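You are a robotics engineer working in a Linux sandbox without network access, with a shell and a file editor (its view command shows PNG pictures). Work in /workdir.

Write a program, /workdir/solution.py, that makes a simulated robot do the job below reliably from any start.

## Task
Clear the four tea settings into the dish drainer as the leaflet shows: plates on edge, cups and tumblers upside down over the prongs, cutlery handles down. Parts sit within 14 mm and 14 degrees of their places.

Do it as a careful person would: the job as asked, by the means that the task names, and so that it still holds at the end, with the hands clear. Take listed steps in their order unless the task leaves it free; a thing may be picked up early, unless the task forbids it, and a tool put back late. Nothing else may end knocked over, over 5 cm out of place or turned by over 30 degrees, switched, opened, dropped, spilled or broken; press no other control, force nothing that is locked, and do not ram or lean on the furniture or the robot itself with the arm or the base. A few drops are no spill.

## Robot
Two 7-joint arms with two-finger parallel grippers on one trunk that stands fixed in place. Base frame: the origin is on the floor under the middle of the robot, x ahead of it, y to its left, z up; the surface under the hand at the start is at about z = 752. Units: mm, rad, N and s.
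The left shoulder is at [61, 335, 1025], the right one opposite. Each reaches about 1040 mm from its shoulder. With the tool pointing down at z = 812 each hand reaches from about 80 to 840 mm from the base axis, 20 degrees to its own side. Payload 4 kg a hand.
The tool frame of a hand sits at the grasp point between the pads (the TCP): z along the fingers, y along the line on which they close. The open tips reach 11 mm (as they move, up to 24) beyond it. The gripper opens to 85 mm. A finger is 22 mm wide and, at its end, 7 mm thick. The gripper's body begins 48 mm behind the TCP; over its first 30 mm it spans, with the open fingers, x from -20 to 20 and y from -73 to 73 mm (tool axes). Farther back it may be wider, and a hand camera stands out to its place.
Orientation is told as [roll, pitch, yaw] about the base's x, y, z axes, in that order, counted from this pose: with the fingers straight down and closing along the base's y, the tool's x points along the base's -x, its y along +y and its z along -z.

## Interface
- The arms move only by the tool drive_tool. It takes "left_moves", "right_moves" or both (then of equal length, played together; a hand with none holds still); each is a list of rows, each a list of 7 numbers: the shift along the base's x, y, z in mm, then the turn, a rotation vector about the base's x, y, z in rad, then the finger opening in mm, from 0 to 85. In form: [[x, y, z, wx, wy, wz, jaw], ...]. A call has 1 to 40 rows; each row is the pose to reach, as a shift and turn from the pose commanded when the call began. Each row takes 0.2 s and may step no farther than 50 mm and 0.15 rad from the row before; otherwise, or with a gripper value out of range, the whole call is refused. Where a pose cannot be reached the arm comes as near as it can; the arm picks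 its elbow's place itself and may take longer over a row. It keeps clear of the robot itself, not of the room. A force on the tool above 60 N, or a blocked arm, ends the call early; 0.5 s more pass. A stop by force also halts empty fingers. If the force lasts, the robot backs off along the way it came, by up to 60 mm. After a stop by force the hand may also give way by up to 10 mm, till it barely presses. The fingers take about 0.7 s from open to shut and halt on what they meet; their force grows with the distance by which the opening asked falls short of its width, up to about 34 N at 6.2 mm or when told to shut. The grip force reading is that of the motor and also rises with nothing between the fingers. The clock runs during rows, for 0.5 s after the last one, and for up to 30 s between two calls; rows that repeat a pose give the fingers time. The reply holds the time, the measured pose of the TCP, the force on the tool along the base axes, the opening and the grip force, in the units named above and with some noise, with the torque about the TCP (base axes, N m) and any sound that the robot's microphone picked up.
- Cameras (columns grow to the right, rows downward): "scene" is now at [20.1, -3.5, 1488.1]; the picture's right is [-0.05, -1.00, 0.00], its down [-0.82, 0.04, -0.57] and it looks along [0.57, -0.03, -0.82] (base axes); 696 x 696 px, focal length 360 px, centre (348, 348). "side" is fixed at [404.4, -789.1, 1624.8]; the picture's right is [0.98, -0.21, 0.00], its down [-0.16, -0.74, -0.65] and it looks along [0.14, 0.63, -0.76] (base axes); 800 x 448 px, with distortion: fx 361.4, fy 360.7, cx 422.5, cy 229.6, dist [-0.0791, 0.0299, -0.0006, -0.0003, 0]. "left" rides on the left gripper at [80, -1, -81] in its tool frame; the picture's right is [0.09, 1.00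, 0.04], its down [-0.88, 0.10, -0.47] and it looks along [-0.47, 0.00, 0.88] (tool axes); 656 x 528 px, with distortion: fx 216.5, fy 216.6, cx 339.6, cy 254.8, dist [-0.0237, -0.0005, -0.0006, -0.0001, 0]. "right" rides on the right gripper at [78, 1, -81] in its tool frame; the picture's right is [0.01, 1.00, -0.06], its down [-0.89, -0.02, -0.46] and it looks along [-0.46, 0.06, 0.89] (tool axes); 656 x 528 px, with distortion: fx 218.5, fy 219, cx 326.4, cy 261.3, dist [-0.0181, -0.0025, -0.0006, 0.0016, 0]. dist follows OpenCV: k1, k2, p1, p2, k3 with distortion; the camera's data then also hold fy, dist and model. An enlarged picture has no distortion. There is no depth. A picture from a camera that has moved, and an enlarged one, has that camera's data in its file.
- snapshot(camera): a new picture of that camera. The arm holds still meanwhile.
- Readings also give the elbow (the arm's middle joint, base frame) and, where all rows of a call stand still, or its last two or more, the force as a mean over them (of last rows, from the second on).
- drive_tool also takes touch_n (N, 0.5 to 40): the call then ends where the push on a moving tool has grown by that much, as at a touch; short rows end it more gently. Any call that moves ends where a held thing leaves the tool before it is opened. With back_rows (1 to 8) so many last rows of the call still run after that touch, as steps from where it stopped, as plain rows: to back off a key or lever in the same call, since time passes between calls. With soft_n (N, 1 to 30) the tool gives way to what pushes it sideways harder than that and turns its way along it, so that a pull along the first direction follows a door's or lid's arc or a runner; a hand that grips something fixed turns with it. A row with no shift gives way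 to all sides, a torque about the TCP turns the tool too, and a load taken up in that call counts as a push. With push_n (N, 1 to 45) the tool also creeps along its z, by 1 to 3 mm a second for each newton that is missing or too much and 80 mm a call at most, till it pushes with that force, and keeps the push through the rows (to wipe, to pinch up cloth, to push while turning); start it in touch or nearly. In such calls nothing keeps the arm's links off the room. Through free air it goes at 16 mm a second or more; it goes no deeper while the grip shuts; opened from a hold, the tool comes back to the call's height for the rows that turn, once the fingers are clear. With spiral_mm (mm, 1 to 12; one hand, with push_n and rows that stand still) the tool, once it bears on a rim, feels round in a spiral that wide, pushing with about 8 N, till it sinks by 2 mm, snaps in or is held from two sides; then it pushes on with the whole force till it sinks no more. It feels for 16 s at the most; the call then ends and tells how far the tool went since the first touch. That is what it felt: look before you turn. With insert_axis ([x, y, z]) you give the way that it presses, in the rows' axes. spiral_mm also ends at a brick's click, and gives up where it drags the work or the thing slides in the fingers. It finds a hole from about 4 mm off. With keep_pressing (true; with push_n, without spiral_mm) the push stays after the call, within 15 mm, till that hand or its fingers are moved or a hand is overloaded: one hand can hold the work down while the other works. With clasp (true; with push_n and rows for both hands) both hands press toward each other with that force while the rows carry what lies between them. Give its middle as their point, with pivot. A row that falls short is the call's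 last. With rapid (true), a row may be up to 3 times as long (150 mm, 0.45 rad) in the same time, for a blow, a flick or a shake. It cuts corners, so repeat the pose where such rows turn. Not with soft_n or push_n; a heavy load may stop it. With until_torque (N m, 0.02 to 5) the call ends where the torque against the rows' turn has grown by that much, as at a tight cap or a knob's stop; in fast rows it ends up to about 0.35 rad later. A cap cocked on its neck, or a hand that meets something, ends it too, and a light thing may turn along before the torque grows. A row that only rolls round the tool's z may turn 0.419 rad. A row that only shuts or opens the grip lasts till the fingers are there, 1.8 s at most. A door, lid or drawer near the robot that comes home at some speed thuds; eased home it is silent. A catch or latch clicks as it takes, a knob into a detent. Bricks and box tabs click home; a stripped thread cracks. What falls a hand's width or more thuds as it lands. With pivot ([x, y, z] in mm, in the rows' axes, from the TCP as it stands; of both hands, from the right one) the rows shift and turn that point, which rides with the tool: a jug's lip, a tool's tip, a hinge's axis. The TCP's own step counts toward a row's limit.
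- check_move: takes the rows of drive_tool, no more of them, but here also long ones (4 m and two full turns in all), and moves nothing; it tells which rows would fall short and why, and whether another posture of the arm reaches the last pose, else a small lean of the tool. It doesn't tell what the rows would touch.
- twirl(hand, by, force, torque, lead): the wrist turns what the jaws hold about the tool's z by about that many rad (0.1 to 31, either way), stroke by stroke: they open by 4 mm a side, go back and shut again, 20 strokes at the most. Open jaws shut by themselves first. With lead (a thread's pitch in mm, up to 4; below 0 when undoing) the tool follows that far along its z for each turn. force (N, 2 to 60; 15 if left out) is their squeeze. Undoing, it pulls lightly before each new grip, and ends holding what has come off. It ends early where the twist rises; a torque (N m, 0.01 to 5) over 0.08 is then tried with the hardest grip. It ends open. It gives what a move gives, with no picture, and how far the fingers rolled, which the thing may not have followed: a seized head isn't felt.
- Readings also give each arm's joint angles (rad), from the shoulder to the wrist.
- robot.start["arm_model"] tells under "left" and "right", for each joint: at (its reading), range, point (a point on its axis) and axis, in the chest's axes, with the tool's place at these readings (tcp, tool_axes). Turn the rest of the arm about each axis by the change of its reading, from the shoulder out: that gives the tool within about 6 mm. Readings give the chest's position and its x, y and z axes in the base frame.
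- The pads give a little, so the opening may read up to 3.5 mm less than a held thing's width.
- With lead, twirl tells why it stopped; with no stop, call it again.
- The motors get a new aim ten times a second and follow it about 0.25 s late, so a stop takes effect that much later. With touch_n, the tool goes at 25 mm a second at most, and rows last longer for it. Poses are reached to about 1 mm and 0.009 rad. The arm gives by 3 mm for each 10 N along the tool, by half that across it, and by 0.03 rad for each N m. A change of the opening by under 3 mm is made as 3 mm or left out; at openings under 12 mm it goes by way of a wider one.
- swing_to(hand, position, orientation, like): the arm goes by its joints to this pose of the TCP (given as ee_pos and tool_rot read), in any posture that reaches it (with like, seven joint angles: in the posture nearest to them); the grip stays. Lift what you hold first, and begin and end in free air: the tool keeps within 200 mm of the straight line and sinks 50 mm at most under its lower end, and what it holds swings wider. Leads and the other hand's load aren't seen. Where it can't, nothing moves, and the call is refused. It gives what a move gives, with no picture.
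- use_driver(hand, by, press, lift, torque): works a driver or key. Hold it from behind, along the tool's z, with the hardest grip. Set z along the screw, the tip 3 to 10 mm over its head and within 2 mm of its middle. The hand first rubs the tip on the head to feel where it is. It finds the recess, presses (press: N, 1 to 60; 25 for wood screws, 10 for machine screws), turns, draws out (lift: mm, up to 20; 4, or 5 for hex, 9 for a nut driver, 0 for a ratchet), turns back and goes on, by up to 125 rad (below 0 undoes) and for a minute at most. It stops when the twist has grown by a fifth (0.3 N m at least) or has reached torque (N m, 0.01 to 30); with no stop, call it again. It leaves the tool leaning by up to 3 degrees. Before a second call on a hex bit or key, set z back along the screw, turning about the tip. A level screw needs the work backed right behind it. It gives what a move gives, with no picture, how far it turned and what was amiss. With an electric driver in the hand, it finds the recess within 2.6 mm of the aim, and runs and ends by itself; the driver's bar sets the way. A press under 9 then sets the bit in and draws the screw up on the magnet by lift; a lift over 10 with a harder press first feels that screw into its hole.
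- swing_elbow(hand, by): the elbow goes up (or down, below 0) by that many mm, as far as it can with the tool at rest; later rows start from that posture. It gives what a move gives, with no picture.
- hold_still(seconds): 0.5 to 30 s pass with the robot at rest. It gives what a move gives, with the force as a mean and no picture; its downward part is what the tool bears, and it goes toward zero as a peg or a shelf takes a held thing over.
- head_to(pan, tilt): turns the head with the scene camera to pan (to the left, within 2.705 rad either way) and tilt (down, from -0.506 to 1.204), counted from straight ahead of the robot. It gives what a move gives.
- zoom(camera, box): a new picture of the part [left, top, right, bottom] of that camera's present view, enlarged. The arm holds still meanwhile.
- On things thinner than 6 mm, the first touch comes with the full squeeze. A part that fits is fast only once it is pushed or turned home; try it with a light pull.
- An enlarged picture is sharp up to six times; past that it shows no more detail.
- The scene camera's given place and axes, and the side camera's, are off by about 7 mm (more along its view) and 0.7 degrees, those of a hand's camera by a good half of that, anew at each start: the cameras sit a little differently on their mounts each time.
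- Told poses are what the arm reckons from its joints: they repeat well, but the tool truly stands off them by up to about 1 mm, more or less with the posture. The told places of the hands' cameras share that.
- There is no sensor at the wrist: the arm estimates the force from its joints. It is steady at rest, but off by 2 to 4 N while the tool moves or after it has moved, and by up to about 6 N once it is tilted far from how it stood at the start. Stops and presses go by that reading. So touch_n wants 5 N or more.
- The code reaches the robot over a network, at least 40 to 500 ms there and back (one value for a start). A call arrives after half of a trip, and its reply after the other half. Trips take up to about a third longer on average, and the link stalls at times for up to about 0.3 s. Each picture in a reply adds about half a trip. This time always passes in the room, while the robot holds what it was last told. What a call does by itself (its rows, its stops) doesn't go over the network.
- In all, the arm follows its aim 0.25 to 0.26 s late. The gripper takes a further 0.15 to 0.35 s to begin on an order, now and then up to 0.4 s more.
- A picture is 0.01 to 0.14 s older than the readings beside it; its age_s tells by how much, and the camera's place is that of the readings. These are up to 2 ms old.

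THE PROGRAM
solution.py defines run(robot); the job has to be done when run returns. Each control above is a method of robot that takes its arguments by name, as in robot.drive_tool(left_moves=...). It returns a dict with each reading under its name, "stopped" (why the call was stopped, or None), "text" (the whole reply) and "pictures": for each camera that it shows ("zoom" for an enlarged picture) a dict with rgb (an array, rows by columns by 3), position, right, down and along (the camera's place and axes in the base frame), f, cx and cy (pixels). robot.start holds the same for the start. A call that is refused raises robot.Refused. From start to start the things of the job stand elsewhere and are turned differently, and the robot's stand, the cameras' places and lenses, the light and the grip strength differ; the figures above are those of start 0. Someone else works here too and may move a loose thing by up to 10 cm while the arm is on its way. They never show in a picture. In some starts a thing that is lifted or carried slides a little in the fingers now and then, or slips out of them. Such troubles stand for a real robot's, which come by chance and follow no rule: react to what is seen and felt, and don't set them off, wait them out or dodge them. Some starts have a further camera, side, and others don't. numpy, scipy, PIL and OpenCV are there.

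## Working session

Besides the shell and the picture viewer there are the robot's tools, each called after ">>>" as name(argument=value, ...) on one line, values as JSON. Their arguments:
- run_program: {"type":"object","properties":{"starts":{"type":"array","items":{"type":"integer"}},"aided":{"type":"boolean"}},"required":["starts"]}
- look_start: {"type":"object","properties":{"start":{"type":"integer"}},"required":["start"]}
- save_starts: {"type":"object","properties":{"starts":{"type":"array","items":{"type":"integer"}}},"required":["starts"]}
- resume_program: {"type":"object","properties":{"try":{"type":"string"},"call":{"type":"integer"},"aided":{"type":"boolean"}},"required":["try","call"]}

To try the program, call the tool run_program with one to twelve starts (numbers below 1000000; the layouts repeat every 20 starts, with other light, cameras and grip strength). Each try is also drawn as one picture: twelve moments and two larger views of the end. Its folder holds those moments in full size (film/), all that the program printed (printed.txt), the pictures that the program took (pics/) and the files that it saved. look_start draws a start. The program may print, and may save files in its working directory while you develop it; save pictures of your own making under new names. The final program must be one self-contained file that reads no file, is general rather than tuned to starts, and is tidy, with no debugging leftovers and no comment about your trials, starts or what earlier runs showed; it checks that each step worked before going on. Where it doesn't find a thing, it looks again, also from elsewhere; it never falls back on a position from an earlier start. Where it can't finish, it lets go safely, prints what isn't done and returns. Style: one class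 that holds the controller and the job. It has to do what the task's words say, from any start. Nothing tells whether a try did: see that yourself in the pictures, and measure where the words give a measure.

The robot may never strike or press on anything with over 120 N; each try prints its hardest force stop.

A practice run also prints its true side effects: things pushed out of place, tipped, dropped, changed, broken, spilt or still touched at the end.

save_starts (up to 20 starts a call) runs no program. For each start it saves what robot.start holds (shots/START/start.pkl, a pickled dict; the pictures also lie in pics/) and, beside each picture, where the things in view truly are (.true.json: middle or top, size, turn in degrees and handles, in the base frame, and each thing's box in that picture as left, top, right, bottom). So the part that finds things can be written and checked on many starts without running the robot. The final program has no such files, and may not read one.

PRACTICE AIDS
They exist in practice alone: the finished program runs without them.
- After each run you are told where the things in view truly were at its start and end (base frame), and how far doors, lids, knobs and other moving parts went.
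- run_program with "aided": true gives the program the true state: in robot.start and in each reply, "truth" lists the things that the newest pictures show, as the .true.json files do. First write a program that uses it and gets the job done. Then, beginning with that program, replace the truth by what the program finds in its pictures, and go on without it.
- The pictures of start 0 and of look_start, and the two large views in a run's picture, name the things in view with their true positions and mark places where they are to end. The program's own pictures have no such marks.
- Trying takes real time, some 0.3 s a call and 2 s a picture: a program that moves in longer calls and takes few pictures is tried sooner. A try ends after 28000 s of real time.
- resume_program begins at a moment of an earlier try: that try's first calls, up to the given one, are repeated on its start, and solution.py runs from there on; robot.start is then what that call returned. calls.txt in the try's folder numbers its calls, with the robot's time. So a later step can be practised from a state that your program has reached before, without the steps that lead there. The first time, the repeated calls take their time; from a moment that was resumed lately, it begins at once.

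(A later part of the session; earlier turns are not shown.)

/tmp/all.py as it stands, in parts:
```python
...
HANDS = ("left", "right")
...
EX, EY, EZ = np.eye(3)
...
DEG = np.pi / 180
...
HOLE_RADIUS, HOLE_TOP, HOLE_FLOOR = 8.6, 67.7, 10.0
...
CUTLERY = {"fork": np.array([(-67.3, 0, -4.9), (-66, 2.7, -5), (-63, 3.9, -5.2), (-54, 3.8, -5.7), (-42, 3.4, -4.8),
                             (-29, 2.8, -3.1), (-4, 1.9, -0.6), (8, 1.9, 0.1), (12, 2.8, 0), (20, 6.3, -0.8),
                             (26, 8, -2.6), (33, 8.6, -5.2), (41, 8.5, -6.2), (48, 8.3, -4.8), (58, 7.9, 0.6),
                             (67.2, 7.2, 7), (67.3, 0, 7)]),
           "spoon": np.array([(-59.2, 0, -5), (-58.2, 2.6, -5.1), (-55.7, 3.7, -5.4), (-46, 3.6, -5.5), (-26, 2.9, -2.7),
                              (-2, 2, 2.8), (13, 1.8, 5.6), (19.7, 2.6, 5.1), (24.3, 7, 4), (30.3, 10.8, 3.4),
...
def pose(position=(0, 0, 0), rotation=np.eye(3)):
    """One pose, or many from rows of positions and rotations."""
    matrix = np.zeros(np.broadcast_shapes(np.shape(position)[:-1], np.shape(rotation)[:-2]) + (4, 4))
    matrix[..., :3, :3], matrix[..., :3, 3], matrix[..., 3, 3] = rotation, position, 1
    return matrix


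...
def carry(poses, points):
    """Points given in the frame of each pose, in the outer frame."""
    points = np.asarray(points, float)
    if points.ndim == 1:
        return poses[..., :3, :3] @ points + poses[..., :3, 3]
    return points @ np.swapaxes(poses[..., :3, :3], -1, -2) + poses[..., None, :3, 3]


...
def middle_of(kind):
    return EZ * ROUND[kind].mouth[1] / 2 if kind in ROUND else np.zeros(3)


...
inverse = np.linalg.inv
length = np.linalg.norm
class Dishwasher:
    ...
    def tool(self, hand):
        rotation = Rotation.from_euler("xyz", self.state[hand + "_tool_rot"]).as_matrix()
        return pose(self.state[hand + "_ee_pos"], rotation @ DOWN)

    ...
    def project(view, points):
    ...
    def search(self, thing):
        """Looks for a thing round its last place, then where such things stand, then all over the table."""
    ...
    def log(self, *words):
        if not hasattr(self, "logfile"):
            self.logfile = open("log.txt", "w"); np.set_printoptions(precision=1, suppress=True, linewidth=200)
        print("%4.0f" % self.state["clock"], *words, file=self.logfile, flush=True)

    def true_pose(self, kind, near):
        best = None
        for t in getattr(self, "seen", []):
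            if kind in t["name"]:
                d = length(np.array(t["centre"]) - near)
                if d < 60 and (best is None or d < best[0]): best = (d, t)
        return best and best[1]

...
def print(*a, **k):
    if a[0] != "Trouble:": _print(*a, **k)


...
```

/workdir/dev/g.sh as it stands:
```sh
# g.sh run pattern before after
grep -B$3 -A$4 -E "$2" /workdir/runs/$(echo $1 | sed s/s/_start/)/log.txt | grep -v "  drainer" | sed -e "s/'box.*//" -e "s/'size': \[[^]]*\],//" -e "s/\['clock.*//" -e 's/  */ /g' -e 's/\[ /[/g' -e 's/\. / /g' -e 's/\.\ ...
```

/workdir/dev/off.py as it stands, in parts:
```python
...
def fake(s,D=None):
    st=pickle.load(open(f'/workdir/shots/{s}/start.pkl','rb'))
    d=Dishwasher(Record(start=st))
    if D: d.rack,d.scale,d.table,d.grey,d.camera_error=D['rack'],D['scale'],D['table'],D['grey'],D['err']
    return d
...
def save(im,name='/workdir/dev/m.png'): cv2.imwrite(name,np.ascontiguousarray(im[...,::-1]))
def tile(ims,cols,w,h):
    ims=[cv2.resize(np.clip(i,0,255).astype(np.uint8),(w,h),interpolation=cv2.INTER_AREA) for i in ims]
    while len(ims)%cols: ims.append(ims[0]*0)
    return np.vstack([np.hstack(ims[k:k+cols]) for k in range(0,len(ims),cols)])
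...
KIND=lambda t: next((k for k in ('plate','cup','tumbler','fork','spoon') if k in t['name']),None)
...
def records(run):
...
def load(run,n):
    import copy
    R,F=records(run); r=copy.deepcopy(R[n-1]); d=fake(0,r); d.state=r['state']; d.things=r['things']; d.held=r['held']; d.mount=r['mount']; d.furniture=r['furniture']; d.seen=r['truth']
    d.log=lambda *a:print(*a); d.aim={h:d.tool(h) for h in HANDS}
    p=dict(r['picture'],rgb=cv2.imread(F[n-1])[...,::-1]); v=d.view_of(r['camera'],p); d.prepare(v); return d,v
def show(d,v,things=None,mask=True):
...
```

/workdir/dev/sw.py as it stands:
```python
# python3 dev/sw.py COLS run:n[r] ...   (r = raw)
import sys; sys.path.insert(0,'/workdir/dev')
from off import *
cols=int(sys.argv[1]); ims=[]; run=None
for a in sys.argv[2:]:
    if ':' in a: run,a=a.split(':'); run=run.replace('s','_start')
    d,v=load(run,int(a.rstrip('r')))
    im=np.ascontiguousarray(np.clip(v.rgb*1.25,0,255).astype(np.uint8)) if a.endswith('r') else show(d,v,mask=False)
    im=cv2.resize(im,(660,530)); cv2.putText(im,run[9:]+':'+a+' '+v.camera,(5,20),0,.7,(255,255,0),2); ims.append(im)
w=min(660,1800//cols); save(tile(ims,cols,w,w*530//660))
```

View /workdir/dev/m.png

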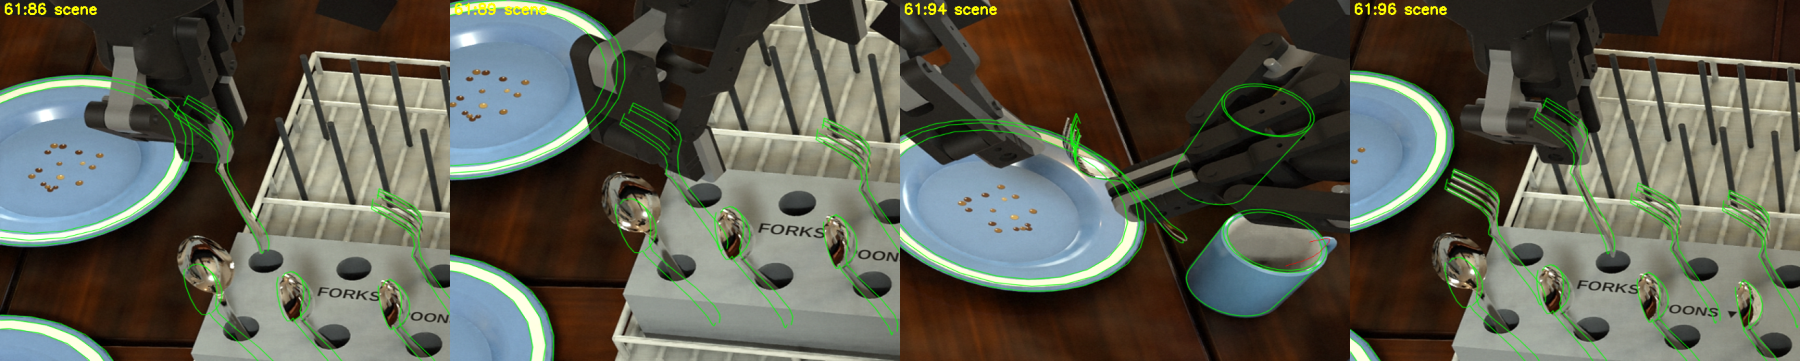

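```bash
cd /workdir; sh dev/g.sh 020s61 "230 place" 3 6 180; python3 -W ignore - <<'E'
import sys; sys.path.insert(0,'/workdir/dev')
from off import *
for run in ('020_start61','020_start48'):
  R,F=records(run); prev={}
  for r in R:
    for t in r['truth']:
        if KIND(t) in CUTLERY and t.get('tilt',0)>70 and t['centre'][2]<r['table']+85:
            s=np.r_[t['centre'],t['yaw'],t['tilt']]; key=tuple(np.round(carry(inverse(r['rack']),t['centre'])[:2]/[44,48]+[0.1,0.25]))
            if key not in prev or np.abs(s-prev[key])[[0,1,2,4]].max()>1.5: print(run[-2:],r['n'],'%.0f'%r['state']['clock'],KIND(t),[int(k) for k in key],s,t['size'] if key not in prev else 'CHANGED'); prev[key]=s
E
```

```text
 209 meet cost 3.3 [289 24 175] [-0.7 0.6 -0.8 1.7 0.2 1 1.5] [0.2 0.9 -0.6 1.6 -1.3 0.5 -0.9]
 220 v44 FIT spoon 0.55 [495 -335 893] y89 t25 | err [0.6 0 -0.3] y90 t28 [-0.5 -2 3.8] d [-0.1 -1 -1.1 -0.6 0.2 -0.2] 0 0.46 0.56 0.60
 227 taken 23.8 want 23.8 [0.9, -0.7, 2.1] [-0.8, -0.4, -0.6]
 230 place left 0 cost 1.6 z [0 0 -1] [-0.4 0.4 -1.1 1.7 0.4 1.3 0.9]
 239 v46 FIT spoon 0.53 [422 191 880] y173 t90 | err [0.8 0.4 -2.5] y57 t91 [0.6 -0.1 0 ] d [0.5 0.1 -1.9 0.1 -0.8 0.1] 0 0.54 0.50
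 245 seated at -0.3 [-0.3, -1.7, -2.2]
 251 v49 FIT spoon 0.44 [421 191 812] y64 t96 | err [0 -1.9 -0.2] y62 t94 [-3 -2.7 0.3] d [0.4 -1.2 -0.4 -2.9 2.7 2.6] 0 0.59 0.00
 251 SEAT spoon 0 [0.8 0 -0.6] [-2.4 -6.6 2.8]
 251 ===== spoon 0
61 28 137 spoon [-1, -2] [406.  64. 812.  82.  95.] [117.0, 24.0, 12.0]
61 38 193 spoon [-2, -2] [411. 107. 812.  77.  95.] [117.0, 24.0, 12.0]
61 48 251 spoon [-4, -2] [421. 193. 812.  62.  94.] [117.0, 24.0, 12.0]
61 68 377 fork [-1, -1] [452.  64. 819.  79.  97.] [132.0, 17.0, 15.0]
61 78 429 fork [-2, -1] [457. 106. 819.  83.  95.] [132.0, 17.0, 15.0]
61 88 496 fork [-4, -1] [467. 192. 819.  76.  95.] [132.0, 17.0, 15.0]
48 28 178 spoon [-1, -2] [480. 133. 812.  93.  95.] [119.0, 24.0, 12.0]
48 38 252 spoon [-2, -2] [476. 176. 812.  89.  94.] [119.0, 24.0, 12.0]
48 48 323 spoon [-4, -2] [469. 263. 812.  93.  96.] [119.0, 24.0, 12.0]
48 68 464 fork [-1, -1] [526. 140. 819.  89.  94.] [133.0, 17.0, 15.0]
48 78 533 fork [-2, -1] [524. 184. 819.  91.  95.] [133.0, 17.0, 15.0]
48 88 605 fork [-4, -1] [518. 272. 819.  93.  96.] [133.0, 17.0, 15.0]
48 113 769 fork [-1, -1] [528. 140. 819.  74.  95.] CHANGED
48 125 831 fork [-1, -1] [532. 141. 819.  47.  95.] CHANGED
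48 125 831 spoon [-1, -2] [479. 132. 811.  97.  97.] CHANGED
48 125 831 fork [-2, -1] [525. 184. 819.  86.  97.] CHANGED
48 125 831 spoon [-2, -2] [475. 176. 812.  95.  96.] CHANGED
48 125 831 fork [-4, -1] [518. 272. 818.  93.  98.] CHANGED
48 125 831 spoon [-4, -2] [470. 263. 811.  91.  98.] CHANGED
48 133 872 fork [-1, -1] [532. 141. 818.  52.  97.] CHANGED
48 133 872 fork [-2, -1] [527. 185. 818.  75.  98.] CHANGED
48 137 890 spoon [-1, -2] [476. 132. 811. 114.  98.] CHANGED
48 137 890 fork [-2, -1] [529. 185. 818.  67.  99.] CHANGED
48 137 890 spoon [-2, -2] [475. 176. 811.  99.  98.] CHANGED
48 137 890 fork [-4, -1] [518. 272. 818.  93. 100.] CHANGED
48 137 890 spoon [-4, -2] [472. 263. 811.  79.  98.] CHANGED
48 141 910 fork [-1, -1] [532. 141. 818.  56.  99.] CHANGED
48 141 910 spoon [-1, -2] [472. 132. 811. 141.  98.] CHANGED
48 141 910 spoon [-4, -2] [476. 264. 811.  47.  97.] CHANGED
48 145 930 fork [-2, -1] [529. 185. 817.  68. 101.] CHANGED
48 145 930 spoon [-2, -2] [473. 176. 811. 111.  99.] CHANGED
48 149 952 fork [-1, -1] [532. 141. 817.  59. 101.] CHANGED
48 149 952 spoon [-2, -2] [469. 176. 811. 134.  98.] CHANGED
48 149 952 fork [-4, -1] [520. 272. 817.  88. 101.] CHANGED
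48 199 1223 fork [-1, -1] [526. 140. 819.  93.  94.] CHANGED
```

```bash
cd /workdir; python3 -W ignore - <<'E'
import sys; sys.path.insert(0,'/workdir/dev')
from off import *
R,F=records('020_start61')
for r in R[44:92]:
    for t in r['truth']:
        if KIND(t)=='spoon' and t['centre'][1]>170 and t['centre'][1]<230: print(r['n'],'%.0f'%r['state']['clock'],t['centre'],t['yaw'],t.get('tilt'),end=' | ')
E
python3 -W ignore dev/sw.py 4 020s61:45 46 48 49 55 56 58 59
```

```text
45 239 [421.0, 191.0, 882.0] 58.0 91 | 46 239 [421.0, 191.0, 882.0] 57.0 91 | 47 239 [421.0, 191.0, 882.0] 57.0 91 | 48 251 [421.0, 193.0, 812.0] 62.0 94 | 49 251 [421.0, 193.0, 812.0] 62.0 94 | 50 258 [421.0, 193.0, 812.0] 62.0 94 | 51 262 [421.0, 193.0, 812.0] 62.0 94 | 52 281 [421.0, 193.0, 812.0] 62.0 94 | 53 281 [421.0, 193.0, 812.0] 62.0 94 | 54 281 [421.0, 193.0, 812.0] 62.0 94 | 55 304 [421.0, 193.0, 812.0] 62.0 94 | 56 304 [421.0, 193.0, 812.0] 62.0 94 | 57 304 [421.0, 193.0, 812.0] 62.0 94 | 58 317 [422.0, 193.0, 812.0] 57.0 94 | 59 317 [422.0, 193.0, 812.0] 57.0 94 | 60 322 [422.0, 193.0, 812.0] 57.0 94 | 61 326 [422.0, 193.0, 812.0] 57.0 94 | 62 351 [422.0, 193.0, 812.0] 57.0 94 | 63 351 [422.0, 193.0, 812.0] 57.0 94 | 64 351 [422.0, 193.0, 812.0] 57.0 94 | 65 365 [422.0, 193.0, 812.0] 57.0 94 | 66 365 [422.0, 193.0, 812.0] 57.0 94 | 67 365 [422.0, 193.0, 812.0] 57.0 94 | 68 377 [422.0, 193.0, 812.0] 49.0 94 | 69 377 [422.0, 193.0, 812.0] 49.0 94 | 70 384 [422.0, 193.0, 812.0] 49.0 94 | 71 388 [422.0, 193.0, 812.0] 49.0 94 | 72 404 [422.0, 193.0, 812.0] 49.0 94 | 73 404 [422.0, 193.0, 812.0] 49.0 94 | 74 404 [422.0, 193.0, 812.0] 49.0 94 | 75 417 [422.0, 193.0, 812.0] 49.0 94 | 76 417 [422.0, 193.0, 812.0] 49.0 94 | 77 417 [422.0, 193.0, 812.0] 49.0 94 | 78 429 [430.0, 194.0, 809.0]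 28.0 66 | 79 429 [430.0, 194.0, 809.0] 28.0 66 | 80 437 [430.0, 194.0, 809.0] 28.0 66 | 81 441 [430.0, 194.0, 809.0] 28.0 66 | 82 460 [430.0, 194.0, 809.0] 28.0 66 | 83 460 [430.0, 194.0, 809.0] 28.0 66 | 84 460 [430.0, 194.0, 809.0] 28.0 66 | 85 484 [430.0, 194.0, 809.0] 28.0 66 | 86 484 [430.0, 194.0, 809.0] 28.0 66 | 87 484 [430.0, 194.0, 809.0] 28.0 66 | 88 496 [429.0, 195.0, 809.0] 39.0 66 | 89 496 [429.0, 195.0, 809.0] 39.0 66 | 90 502 [429.0, 195.0, 809.0] 39.0 66 | 91 506 [429.0, 195.0, 809.0] 39.0 66 | 92 522 [429.0, 195.0, 809.0] 39.0 66 | 
```

View /workdir/dev/m.png

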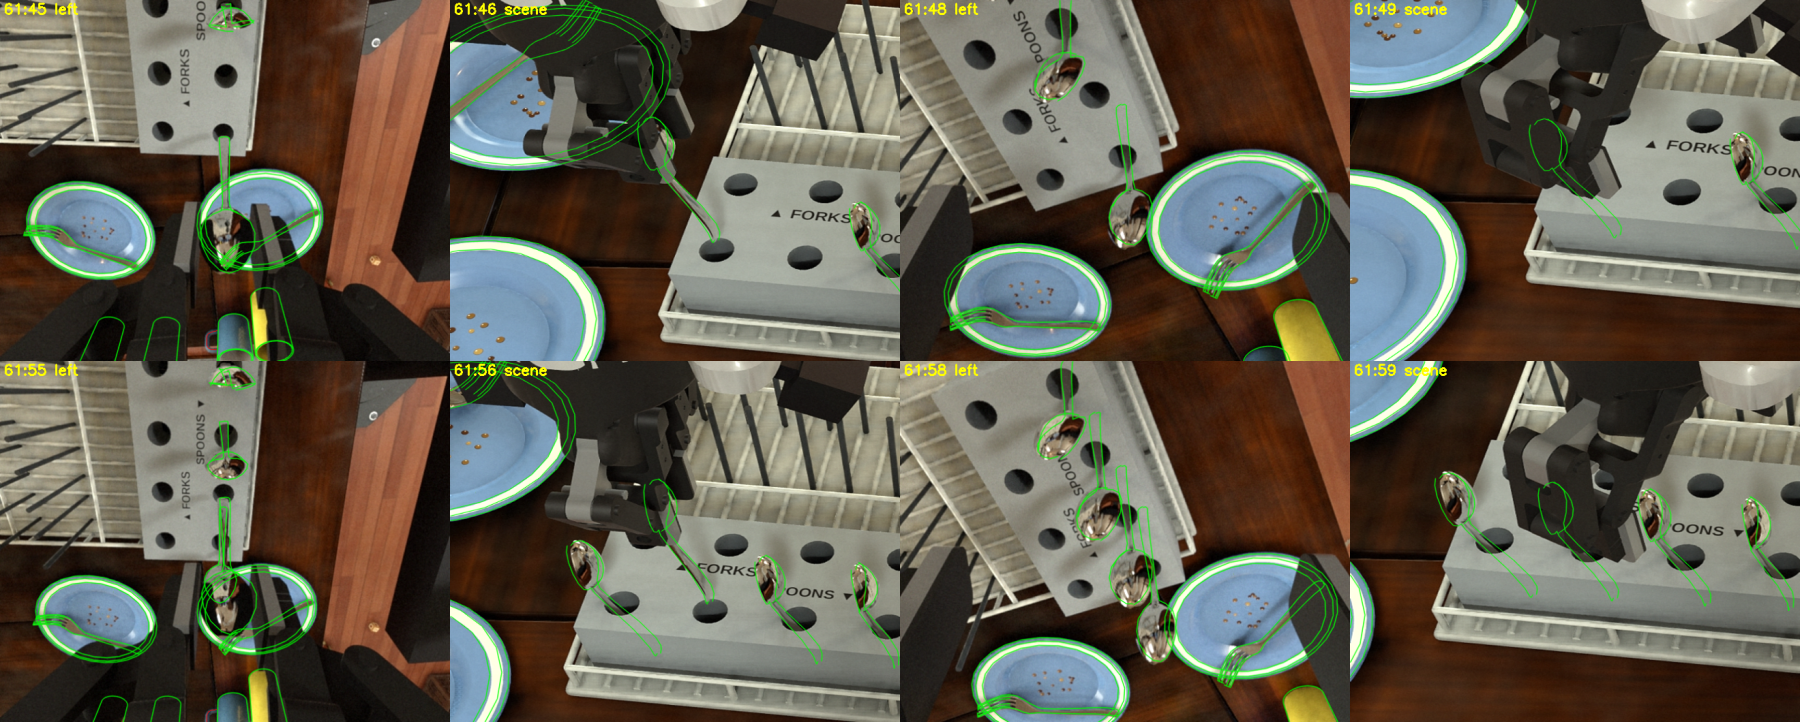

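```bash
cd /workdir
sh dev/g.sh 020s47 "1079 TROUBLE" 7 22 150; sh dev/g.sh 020s47 "[0-9] place " 0 0 100 | grep -v "^--" | tail -7; python3 -W ignore dev/sw.py 4 020s46:177 178 187 188
```

```text
1028 v192 refit cup 0.92 [779 -532 782] y-83 t0 | err [-0.5 -0.7 -0.2] y-83 t0 d [-0.2 0.2 0 0 0 0 ]
1033 gripped 49.6 want 49.4 [-0.7, 2.3, 0.1]
1035 meet cost 4.3 [298 -62 193] [-1 1.5 -1.2 1.1 -0.2 1.5 2.4] [0.2 1.3 -0.8 1.3 -1.5 0.5 1.5]
1054 v195 FIT cup 0.77 [580 -374 936] y164 t96 | err [0.8 1.5 -1.3] y162 t97 d [0.8 2.1 -0.9 -0.4 2.4 -0.7] 0 0.00 0.00 0.00
1060 taken 48.8 want 48.3 [-0.9, -0.8, 3.4] [-1.2, 3.1, -2.4]
1062 put down left cup
1073 short: left stopped in row 4 (left hand): the force on the tool changed by as much as was asked; the commanded pose now lies on the row's line, a
1079 TROUBLE the left hand does not reach the place for a cup
1079 ===== cup 1
1098 SEARCH cup 13 198 [657.7 -416.4 755.9]
1098 v198 refit tumbler 0.58 [623 -534 793] y0 t0 | err [0.1 4.4 0.3] y-104 t0 d [-0.9 3.8 0 0 0 0 ]
1098 v198 found cup 0.72 [653 -400 774] y39 t89 | err [0.7 0.1 -1.3] y39 t89 
1098 ===== cup 1
1105 v199 refit cup 0.88 [652 -400 774] y40 t89 | err [-0.5 -0.3 -1.3] y39 t89 d [-1.1 -0.4 0 0 0 0.8]
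1105 pick right mouth cost 4.3 z [0.2 0.1 -1 ] jaw 69 [-0.7 0.9 -1 1.3 0.8 1.1 2 ]
1108 v200 refit cup 0.84 [652 -400 774] y40 t89 | err [-0.1 -0.4 -1.3] y39 t89 d [0.3 -0.1 0 0 0 -0.2]
1112 gripped 50.0 want 49.4 [-1.2, 1.0, -0.3]
1115 meet cost 2.7 [315 21 156] [-0.8 1 -1 1.2 0.4 1.1 2 ] [0.4 1.2 -0.5 1.1 -1.6 0.5 0.8]
1125 v203 FIT cup 0.72 [679 -389 903] y35 t106 | err [-0.2 0.6 0.2] y33 t105 d [-0.5 0.7 1.2 1.8 1.1 0 ] 0 0.00 0.00 0.00
1133 taken 48.8 want 48.3 [-0.8, 1.3, 2.3] [-1.1, 2.0, -0.2]
1136 put down left cup
1149 short: left stopped in row 5 (left hand): the force on the tool changed by as much as was asked; the commanded pose now lies on the row's line, a
1153 TROUBLE the left hand does not reach the place for a cup
1153 ===== cup 2
1178 SEARCH cup 13 206 [668.1 -410.1 755.9]
1178 v206 refit tumbler 0.61 [622 -535 793] y0 t0 | err [-0.6 2.8 0.3] y-104 t0 d [-0.8 -1.7 0 0 0 0 ]
1178 v206 found cup 0.72 [653 -389 774] y-145 t88 | err [0.6 -0.9 -1.3] y-144 t89 
1178 ===== cup 2
1185 v207 refit cup 0.82 [653 -389 774] y-144 t88 | err [0.8 -1 -1.3] y-144 t89 d [0.1 0 0 0 0 0.4]
1185 pick right mouth cost 5.1 z [-0.2 -0.2 -1 ] jaw 69 [-0.2 1.1 -0.5 0.7 0.6 1.6 2 ]
 866 place right 0 cost 1.0 z [0.2 0.2 -1 ] [-0.2 1 -0.9 0.9 0.7 1.2 0.3]
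 930 place left 3 cost 2.9 z [-0.1 -0.2 -1 ] [0.7 1 -0.1 0.6 -0.1 1.4 1.2]
 997 place left 2 cost 1.5 z [0.2 -0.2 -1 ] [0.8 1.1 0.3 0.6 -0.3 1.3 0.2]
1292 place right 0 cost 0.9 z [0.2 0.2 -1 ] [0.1 1 -0.5 0.7 0.4 1.3 0.3]
1366 place right 1 cost 0.9 z [0 0 -1] [0.2 1 -0.5 0.6 0.4 1.6 0.1]
1443 place right 2 cost 1.6 z [0 0 -1] [0.1 0.9 -0.6 1 0.4 1.4 -0.8]
1510 place left 3 cost 1.0 z [0 0 -1] [0.6 1 -0.5 0.7 0.4 1.5 -1.3]
```

View /workdir/dev/m.png

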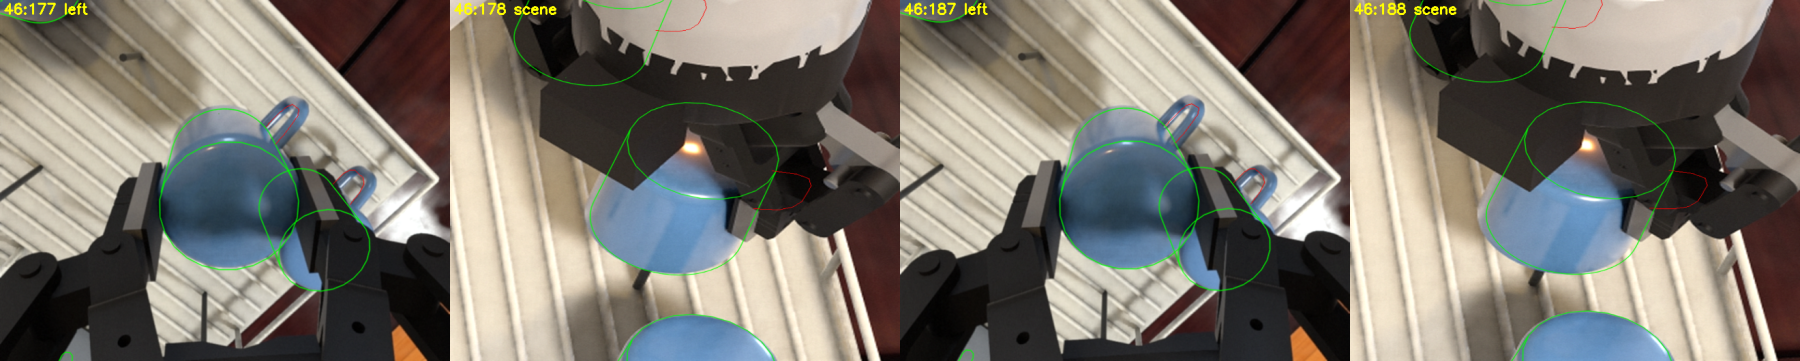

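```bash
cd /workdir; cat > dev/slides.py <<'E'
# true pose of held things vs. the pose believed just before each in-hand fit, in tool axes
import sys; sys.path.insert(0,'/workdir/dev')
from off import *
import re
np.set_printoptions(precision=1)
N={}
for a in sys.argv[1:]:
 for p in sorted(glob.glob(f'/workdir/runs/{a}/log.txt')):
  run=p.split('/')[-2]; R,F=records(run); d=fake(0)
  for l in open(p):
    if ' FIT ' not in l: continue
    n=int(re.search(r'v(\d+)',l)[1]); r=R[n-1]; h=next((h for h in HANDS if r['held'][h]),None)
    if not h: continue
    t=r['held'][h]; d.state=r['state']; d.seen=r['truth']; s=r['scale']
    c=carry(t.pose,s*(middle_of(t.kind)+[10.2*(t.kind=='cup'),0,1.1*(t.kind=='plate')])); T=d.true_pose(t.kind,c)
    if not T or length(c-T['centre'])>35: continue
    st='meet' if len(l.split(']')[-1].split())==4 else 'over'
    e=(np.array(T['centre'])-c); dt=T.get('tilt',0)-np.arccos(np.clip(t.pose[2,2],-1,1))/DEG
    dd=np.array([float(x) for x in re.search(r' d \[(.*?)\]',l)[1].split()])
    N.setdefault((t.kind,st),[]).append(np.r_[length(e),abs(dt),length(e-dd[:3]),length(dd[3:])])
    if length(e)>4.5 or abs(dt)>5 or length(dd[3:])>6: print(run[:3]+'s'+run[-2:],n,t.kind,st,'true',e@d.tool(h)[:3,:3],'tilt %.0f'%dt,'g',-d.tool(h)[2,:3],'| fit',dd[:3]@d.tool(h)[:3,:3],dd[3:]@d.tool(h)[:3,:3],l.split()[4],l.split(']')[-1].split()[0])
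for k,v in sorted(N.items()): v=np.array(v); print(*k,len(v),'prior err, tilt, post err, fit turn: med',np.median(v,0),'p90',np.percentile(v,90,0))
E
python3 -W ignore dev/slides.py '019_*' '020_*' | sed -e 's/  */ /g' -e 's/\[ /[/g' -e 's/\. / /g' | grep -v "plate over true"
```

```text
019s21 64 fork meet true [-0.6 -0.5 0.4] tilt -5 g [-0.6 -0.5 0.6] | fit [-0.6 -0.5 2.4] [0.6 -0 -0.3] 0.66 0
019s21 74 fork meet true [-2.5 -0.1 0.6] tilt -5 g [-0.6 -0.5 0.6] | fit [-1.6 0.3 2.5] [-0 -0.1 0 ] 0.67 0
019s22 44 spoon meet true [-4.7 -0.6 1 ] tilt -0 g [-0.6 0.5 0.6] | fit [-4.3 -0.4 1.9] [0.3 -3.5 0 ] 0.60 0
019s22 59 fork meet true [0.7 0.2 0.3] tilt -5 g [-0.6 -0.5 0.6] | fit [0.7 -0.4 1.5] [0.2 -0.1 -0.2] 0.69 0
019s22 69 fork meet true [-0.1 -0.4 0.5] tilt -6 g [-0.6 -0.5 0.6] | fit [-0.3 -0.5 1.7] [0.4 -0.7 -0.4] 0.68 0
019s22 272 tumbler over true [-1.2 0.5 1.9] tilt -176 g [-0 -0 1.] | fit [1 -0.4 -2.6] [0.1 2.1 0 ] 0.66 0
019s22 275 tumbler over true [-1.9 0.6 4.9] tilt -178 g [0 0 1.] | fit [-1.7 -0 -0.1] [-0.4 -2.3 0 ] 0.66 0
019s23 74 fork meet true [1.5 -0.4 -1.5] tilt -6 g [0.7 0.5 0.5] | fit [0.7 0.5 -0.6] [-0 0.5 -0.6] 0.70 0
019s24 64 fork meet true [-1 1 0.7] tilt -5 g [-0.6 -0.5 0.6] | fit [-1.3 -0.4 1.4] [0.2 -0.4 -0.2] 0.71 0
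019s25 74 fork meet true [-0.3 0 -0.1] tilt -5 g [-0.6 -0.5 0.6] | fit [-0.4 0.2 0 ] [-0 -0.3 -0.2] 0.71 0
019s26 49 spoon meet true [-1.4 0.2 1.9] tilt -6 g [0.9 -0 0.3] | fit [-0.5 0.2 1.6] [-0.3 8.4 -0.6] 0.52 0
019s26 89 fork meet true [0.6 0.1 -0.2] tilt -6 g [-0.6 -0.5 0.6] | fit [1.7 -0.3 -0.8] [0.1 -0.9 -0.8] 0.78 0
019s26 218 cup meet true [0.2 -0.9 0.7] tilt 0 g [-0.5 -0.8 -0.3] | fit [-1.3 -0.3 -0 ] [-0.5 -1.4 52.5] 0.84 0
019s26 220 cup over true [-8.8 1.2 9.1] tilt -4 g [-0.3 -0 1 ] | fit [-1.2 -0.7 8.2] [-15.7 -8 47.3] 0.49 0
019s26 224 cup over true [-0.4 -1 3.2] tilt -7 g [-0.4 -0 0.9] | fit [-5.5 -0.2 1.2] [0.2 -10.2 0.5] 0.53 0
019s27 74 fork meet true [1.6 0.1 0.5] tilt -5 g [-0.7 -0.5 0.5] | fit [1.4 -0.2 0.9] [0.2 -0.3 0.1] 0.70 0
019s27 187 cup over true [0.2 -0.2 0.5] tilt -1 g [-0.3 -0 1 ] | fit [-0.4 0.1 -0.2] [0.4 -6.7 -0 ] 0.52 0
019s28 64 fork meet true [4.7 0.3 0.7] tilt -1 g [0.8 -0 0.6] | fit [3.1 0.7 1 ] [0 1 -0.7] 0.72 0
019s28 74 fork meet true [-3.1 0.3 0.8] tilt -5 g [-0.7 -0.5 0.5] | fit [-3 -0.4 0.9] [0.1 -0.8 -0.7] 0.75 0
019s28 194 cup meet true [-1.6 -1.2 0.4] tilt -0 g [-1 0 -0.] | fit [-1.6 -0.9 0.2] [1.4 0.7 157.5] 0.78 0
019s28 197 cup meet true [-14.5 13.1 -0.1] tilt -1 g [-1 0 0.] | fit [0.4 0.1 -0.5] [-0.5 -1.1 0.1] 0.77 0
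019s28 199 cup over true [-15.1 16.2 1.1] tilt -1 g [-0 -0 1.] | fit [-3.6 0.7 0.9] [-5 -1.9 155.1] 0.72 0
019s29 74 fork meet true [-0.3 0.1 0.3] tilt -6 g [-0.6 -0.5 0.6] | fit [0.6 -0.2 0.8] [0.1 -0.4 -0.4] 0.65 0
019s29 186 cup meet true [1.4 -0.7 1 ] tilt -0 g [0.5 0.9 -0.1] | fit [1.3 -0.2 -0.4] [0.7 -0 -132.5] 0.86 0
019s29 188 cup over true [8.6 16 8.7] tilt -5 g [0.3 0 1 ] | fit [0.3 -2 10.4] [-35.3 1.7 -132.9] 0.56 0
019s29 238 cup over true [-0 -0.2 3.8] tilt -180 g [-0 -0 1.] | fit [-0.1 0.9 -1.6] [-0.6 -1.3 -0.2] 0.52 0
019s29 241 cup over true [0.5 -0.9 4.6] tilt -179 g [-0 0 1.] | fit [0.1 -0.2 -0.4] [-0.5 -0.2 -0 ] 0.52 0
019s29 244 cup over true [0 -1.4 5.7] tilt -178 g [-0 0 1.] | fit [-0 0 0.2] [-0.1 0 0.2] 0.52 0
019s29 247 cup over true [0.1 -0.3 5.2] tilt -179 g [-0 0 1.] | fit [-0.1 -0.1 -0.2] [-0.1 -0.1 -0 ] 0.52 0
019s40 74 fork meet true [0.5 -0.2 -0.2] tilt -6 g [-0.6 -0.5 0.6] | fit [-0.2 -0.6 -0.4] [0.2 0 0.7] 0.67 0
019s41 48 spoon meet true [-8.4 -0.5 5 ] tilt -10 g [-0.2 -0 1 ] | fit [-7.9 -0.6 5.9] [-0.2 -12.3 -0.4] 0.57 1
019s41 78 fork meet true [-1.5 -0 0.3] tilt -5 g [-0.6 -0.5 0.6] | fit [-1.1 -0.5 0.7] [-0 -0.4 -1.2] 0.60 0
019s41 88 fork meet true [0 -0.1 0.9] tilt 5 g [0.7 -0.5 0.5] | fit [-0.5 0.6 1.4] [-0.4 0.3 -0.3] 0.54 0
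019s42 74 fork meet true [-0.1 0.1 -1 ] tilt -6 g [-0.6 -0.5 0.6] | fit [1.4 0.1 0.9] [0.2 0.2 -0.3] 0.76 0
020s43 34 spoon meet true [-4.7 -0.5 0.4] tilt 0 g [0.2 0 1 ] | fit [-9 -0.5 4 ] [-0.8 0.9 1.6] 0.49 1
020s43 36 spoon over true [-4.8 0.5 1.5] tilt 0 g [-0 -0 1.] | fit [-0.4 2.2 2.8] [-1.3 -1.6 -0.2] 0.60 0
020s43 64 fork over true [5.8 -1.7 -1.4] tilt -1 g [0 -0 1.] | fit [5.2 0.1 -0.9] [1.4 0.6 0.2] 0.66 0
020s43 74 fork over true [5.4 -0.9 -1.6] tilt 1 g [0 -0 1.] | fit [3.2 -0.1 1 ] [1.3 0.2 -0.4] 0.59 0
020s43 163 cup over true [3.2 -1 5 ] tilt -3 g [-0.3 -0 1 ] | fit [3.4 -0.9 7.8] [-0.6 -3.8 2.5] 0.57 0
020s43 174 cup over true [-0.1 0.1 5.4] tilt 0 g [0 -0 1.] | fit [-5 -0.3 0.5] [-0.6 0.8 0 ] 0.42 0
020s43 194 cup meet true [-1.7 0.1 1.2] tilt -0 g [0.5 -0.9 0.1] | fit [-1.7 -0.4 4.9] [5.6 -2.5 -0.2] 0.64 1
020s43 196 cup over true [-1.1 1.3 3.1] tilt -6 g [-0.3 -0 1 ] | fit [-4.1 0.6 3.1] [-1 -3.1 -0.3] 0.38 0
020s44 24 spoon meet true [-5.1 0.2 2.3] tilt -0 g [-0.7 0 0.7] | fit [-4.1 -0.2 3.8] [-0.1 -1.4 -0.3] 0.46 0
020s44 64 fork meet true [-4 0.6 2.2] tilt -1 g [-0.7 -0 0.7] | fit [-0.9 -0.1 3.5] [0.3 -1.1 0 ] 0.55 0
020s44 74 fork meet true [-4.5 0.7 1.8] tilt -1 g [-0.7 -0 0.7] | fit [-3.2 -0.3 3.3] [0.1 -0.8 0 ] 0.59 0
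020s46 178 cup over true [0.5 -0.1 -0.8] tilt -1 g [-0.3 -0 1 ] | fit [-1.4 0 -7.1] [-0.5 -15.3 -0.4] 0.45 1
020s47 325 cup meet true [-4.2 0 -1.5] tilt -75 g [-0.6 -0.8 -0.1] | fit [-1.9 -0.2 0.3] [30.2 131 -117.2] 0.79 1
020s48 34 spoon meet true [0.9 1 0.5] tilt 8 g [0.1 -0.8 0.6] | fit [0.4 -0.2 0 ] [-0.4 1.2 -0.9] 0.56 0
020s48 195 fork meet true [0.9 0 0.7] tilt 7 g [-0 -1 -0.] | fit [0.2 0.3 -0.7] [-0.1 -0.3 -1.5] 0.61 0
020s49 34 spoon meet true [-5.4 0.4 3.4] tilt -3 g [-0.7 0 0.7] | fit [-4 -0.1 5.9] [0.4 -4.2 -0.3] 0.48 0
020s49 76 fork over true [-3.4 0.9 3 ] tilt -1 g [0 0 1.] | fit [-1.3 -0.8 0.8] [-0 -3.9 -0.4] 0.66 0
020s49 186 cup meet true [0.9 1.1 -1.3] tilt -0 g [0 -1 0.1] | fit [1.1 -1.5 0.4] [0.7 0 -7.4] 0.76 0
020s49 231 tumbler meet true [-0.5 -0.4 -7.4] tilt -1 g [1 0 -0.] | fit [0.1 -1.2 -6.1] [-0.3 1.4 -0.1] 0.82 0
020s62 66 fork over true [-0.8 0.1 2.7] tilt -1 g [-0 0 1.] | fit [1.9 -0.4 -4.1] [-0.2 -8.6 -0 ] 0.66 1
020s62 97 fork meet true [-3.5 0.6 0.7] tilt -8 g [0 -1 -0.] | fit [-3.6 -0.8 3.1] [0.4 -1.2 -1.1] 0.63 0
020s63 84 fork meet true [-2 0.3 0.2] tilt -11 g [0 0.8 0.6] | fit [-3.8 -0.2 0.2] [-0.5 1.3 0.4] 0.64 0
020s64 24 spoon meet true [-7.1 0.6 0.2] tilt 0 g [-0.7 -0 0.7] | fit [-5.9 0.3 2.3] [-0.1 -0.2 0 ] 0.54 0
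cup meet 84 prior err, tilt, post err, fit turn: med [1.5 0.3 1.4 1.8] p90 [2.5 0.9 2.9 3.9]
cup over 82 prior err, tilt, post err, fit turn: med [1.6 0.8 1.6 2.5] p90 [3.8 2.9 5.4 4.6]
fork meet 72 prior err, tilt, post err, fit turn: med [1.5 0.9 2 0.9] p90 [3.7 6.1 3.5 1.7]
fork over 74 prior err, tilt, post err, fit turn: med [2.4 0.9 2.5 1.3] p90 [3.9 1.9 4.7 3.3]
plate over 75 prior err, tilt, post err, fit turn: med [1.8 0.1 2.4 1.4] p90 [4.7 0.9 4.7 2.6]
spoon meet 72 prior err, tilt, post err, fit turn: med [1.5 0.2 1.6 1.1] p90 [3.5 1.2 2.9 1.9]
spoon over 72 prior err, tilt, post err, fit turn: med [1.7 1.1 1.5 0.8] p90 [3.2 2 2.6 1.8]
tumbler meet 69 prior err, tilt, post err, fit turn: med [1.4 0.2 1.1 0.6] p90 [2.4 0.5 2 1.4]
tumbler over 78 prior err, tilt, post err, fit turn: med [1.2 0.7 1.1 0.8] p90 [2.5 1 2.1 1.7]
```

```bash
cd /workdir/dev; python3 -W ignore - <<'E'
from off import *
ims=[]
for run,n in (('020_start61',108),('020_start61',109),('020_start61',111),('020_start61',112),('020_start61',95),('020_start61',96)):
    d,v=load(run,n); t=d.held['left']; c=d.project(v,carry(t.pose,[-35,0,0])).astype(int)
    raw=np.clip(v.rgb*1.25,0,255).astype(np.uint8); im=show(d,v,[t],False)
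    for i in (raw,im):
        i=cv2.copyMakeBorder(i,200,200,200,200,0); ims.append(i[c[1]+40:c[1]+360,c[0]+120:c[0]+280])
    print(v.rgb.shape)
save(tile(ims,6,280,560))
E
```

```text
(527, 656, 3)
(696, 696, 3)
(527, 656, 3)
(696, 696, 3)
(527, 656, 3)
(696, 696, 3)
```

View /workdir/dev/m.png

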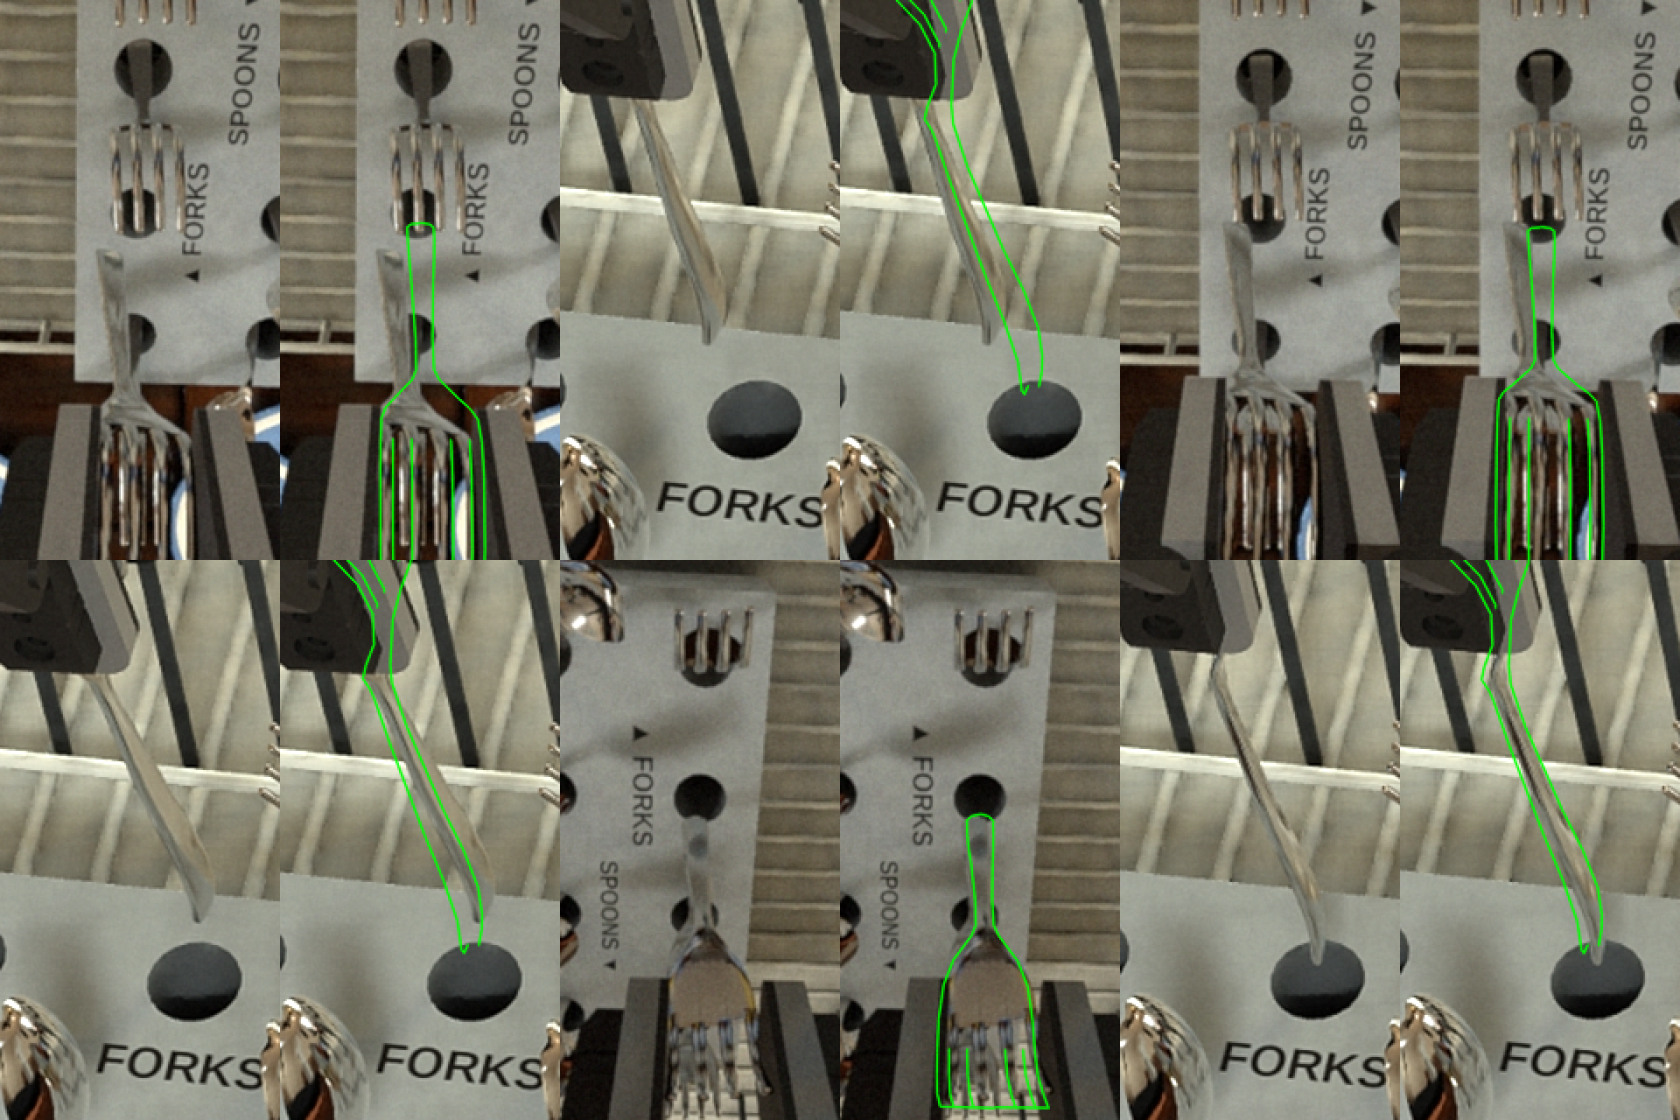

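```bash
cd /workdir; cat > dev/settle.py <<'E'
# cutlery: height at release vs. lean just after and at the end
import sys; sys.path.insert(0,'/workdir/dev')
from off import *
import re
rows=[]
for a in sys.argv[1:]:
 for p in sorted(glob.glob(f'/workdir/runs/{a}/log.txt')):
  run=p.split('/')[-2]; R,F=records(run); d=fake(0); L=open(p).read().split('\n')
  for i,l in enumerate(L):
    if 'seated at' not in l: continue
    f=next(x for x in L[i::-1] if ' FIT ' in x); kind=f.split()[3]
    if kind not in CUTLERY or float(l.split()[3])>14: continue
    n=int(re.search(r'v(\d+)',f)[1]); r=R[n-1]; h=next(h for h in HANDS if r['held'][h]); t=r['held'][h]; d.seen=r['truth']; T=d.true_pose(kind,t.pose[:3,3])
    if not T or length(T['centre']-t.pose[:3,3])>20: continue
    dd=np.array([float(x) for x in re.search(r' d \[(.*?)\]',f)[1].split()]); err=(T['centre']-t.pose[:3,3]-dd[:3])@r['rack'][:3,:3]
    spot=t.pose[:3,3]-69*EZ; seq=[]; y0=np.arctan2(-r['rack'][1,0],-r['rack'][0,0])/DEG
    for q in R[n:]:
        d.seen=q['truth']; U=d.true_pose(kind,spot)
        if U and length(U['centre']-spot)<20: seq.append((U.get('tilt',0)-90,U['yaw']-y0,U['centre'][2]))
    goal=r['table']+r['scale']*(HOLE_FLOOR+CUTLERY[kind][-1,0])
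    if seq: rows.append((kind,run[:3]+'s'+run[-2:],n,h,float(l.split()[3])+goal+err[2]-seq[0][2],err[0],err[1],*seq[0][:2],*seq[-1][:2],seq[0][2]-goal,'short' in L[i-1]))
for kind in CUTLERY:
    Q=sorted([r for r in rows if r[0]==kind and r[1]!='020s48'],key=lambda r:r[4]); A=np.array([r[4:] for r in Q],float); print(kind,len(Q),'rest z - goal %.1f'%A[:,7].mean())
    for part in np.array_split(A,7): print('  drop %.1f..%.1f'%(part[0,0],part[-1,0]),'lean',np.sort(part[:,3]).astype(int),'|yaw|',np.sort(np.abs(part[:,4])).astype(int),'end lean max %.0f yaw max %.0f'%(np.abs(part[:,5]).max(),np.abs(part[:,6]).max()),'touch',int(part[:,8].sum()))
    print('  corr yaw~err v %.2f, lean~err u %.2f'%(np.corrcoef(A[:,2],A[:,4])[0,1],np.corrcoef(A[:,1],A[:,3])[0,1]))
    for r in Q:
        if abs(r[10]-r[8])>6 or abs(r[9]-r[7])>1.5: print('   creep',*r[1:4],np.array(r[4:11]).round(1))
E
python3 -W ignore dev/settle.py '019_*' '020_*'
```

```text
fork 70 rest z - goal -0.9
  drop -1.1..-0.2 lean [3 3 3 4 4 4 5 5 6 7] |yaw| [ 0  1  1  1  1  2  5 10 11 19] end lean max 7 yaw max 18 touch 1
  drop -0.2..0.0 lean [3 3 4 4 4 4 5 5 5 6] |yaw| [ 1  2  4  4  4  5  5  7  8 10] end lean max 6 yaw max 11 touch 1
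  drop 0.1..0.2 lean [3 4 4 4 5 5 5 6 6 9] |yaw| [0 0 2 3 4 5 6 6 9 9] end lean max 9 yaw max 9 touch 1
  drop 0.2..0.4 lean [ 3  3  4  4  4  5  5  7  9 11] |yaw| [ 0  1  2  3  4  7  7 10 12 13] end lean max 9 yaw max 12 touch 1
  drop 0.4..0.7 lean [3 3 4 4 4 5 5 6 7 9] |yaw| [ 0  0  1  1  2  2  4 11 15 17] end lean max 9 yaw max 16 touch 2
  drop 0.7..1.4 lean [3 3 4 5 6 6 7 7 8 9] |yaw| [ 0  2  3  3  4  4  7  9 11 22] end lean max 9 yaw max 22 touch 2
  drop 1.5..5.6 lean [ 3  4  5  5  6  6  7  7  7 11] |yaw| [ 0  0  3  3  3  5  5  6  8 16] end lean max 8 yaw max 16 touch 0
  corr yaw~err v -0.12, lean~err u -0.14
   creep 020s62 66 right [ 0.4 -2.6 -0.4 11.   0.1  5.  -0.9]
   creep 019s21 66 right [ 5.6 -2.9 -0.6 11.  -6.6  4.  11.4]
spoon 69 rest z - goal 0.0
  drop -0.7..-0.5 lean [4 5 5 5 5 5 5 6 6 6] |yaw| [0 0 1 1 1 2 2 2 3 3] end lean max 7 yaw max 3 touch 0
  drop -0.5..-0.2 lean [4 4 4 5 5 5 6 6 7 7] |yaw| [0 0 0 1 1 1 3 5 6 6] end lean max 7 yaw max 7 touch 0
  drop -0.2..0.0 lean [4 4 5 5 5 5 5 5 6 6] |yaw| [0 0 1 1 2 4 4 5 5 5] end lean max 7 yaw max 6 touch 0
  drop 0.1..0.4 lean [4 4 5 5 5 6 6 6 6 8] |yaw| [ 0  0  0  1  1  3  3  4  4 10] end lean max 8 yaw max 10 touch 0
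  drop 0.4..0.5 lean [4 5 5 5 6 6 6 7 7 8] |yaw| [0 0 1 1 1 1 1 1 3 7] end lean max 8 yaw max 8 touch 0
  drop 0.6..0.8 lean [5 5 5 5 5 5 5 6 6 7] |yaw| [0 0 0 1 1 1 2 2 3 4] end lean max 7 yaw max 4 touch 0
  drop 1.0..2.6 lean [4 5 5 5 6 6 7 8 8] |yaw| [ 0  0  2  2  2  2  4 20 58] end lean max 24 yaw max 44 touch 0
  corr yaw~err v 0.03, lean~err u -0.16
   creep 020s61 36 right [-0.3 -0.3  0.5  5.  -6.   6.   2. ]
   creep 019s21 36 right [ 0.5 -2.7 -0.   5.   0.4  6.   8.4]
   creep 020s61 46 left [  2.5   0.5  -0.7   4.  -21.  -24.  -44. ]
   creep 019s26 26 right [ 2.6  0.1 -0.2  5.  59.   7.  -2. ]
```

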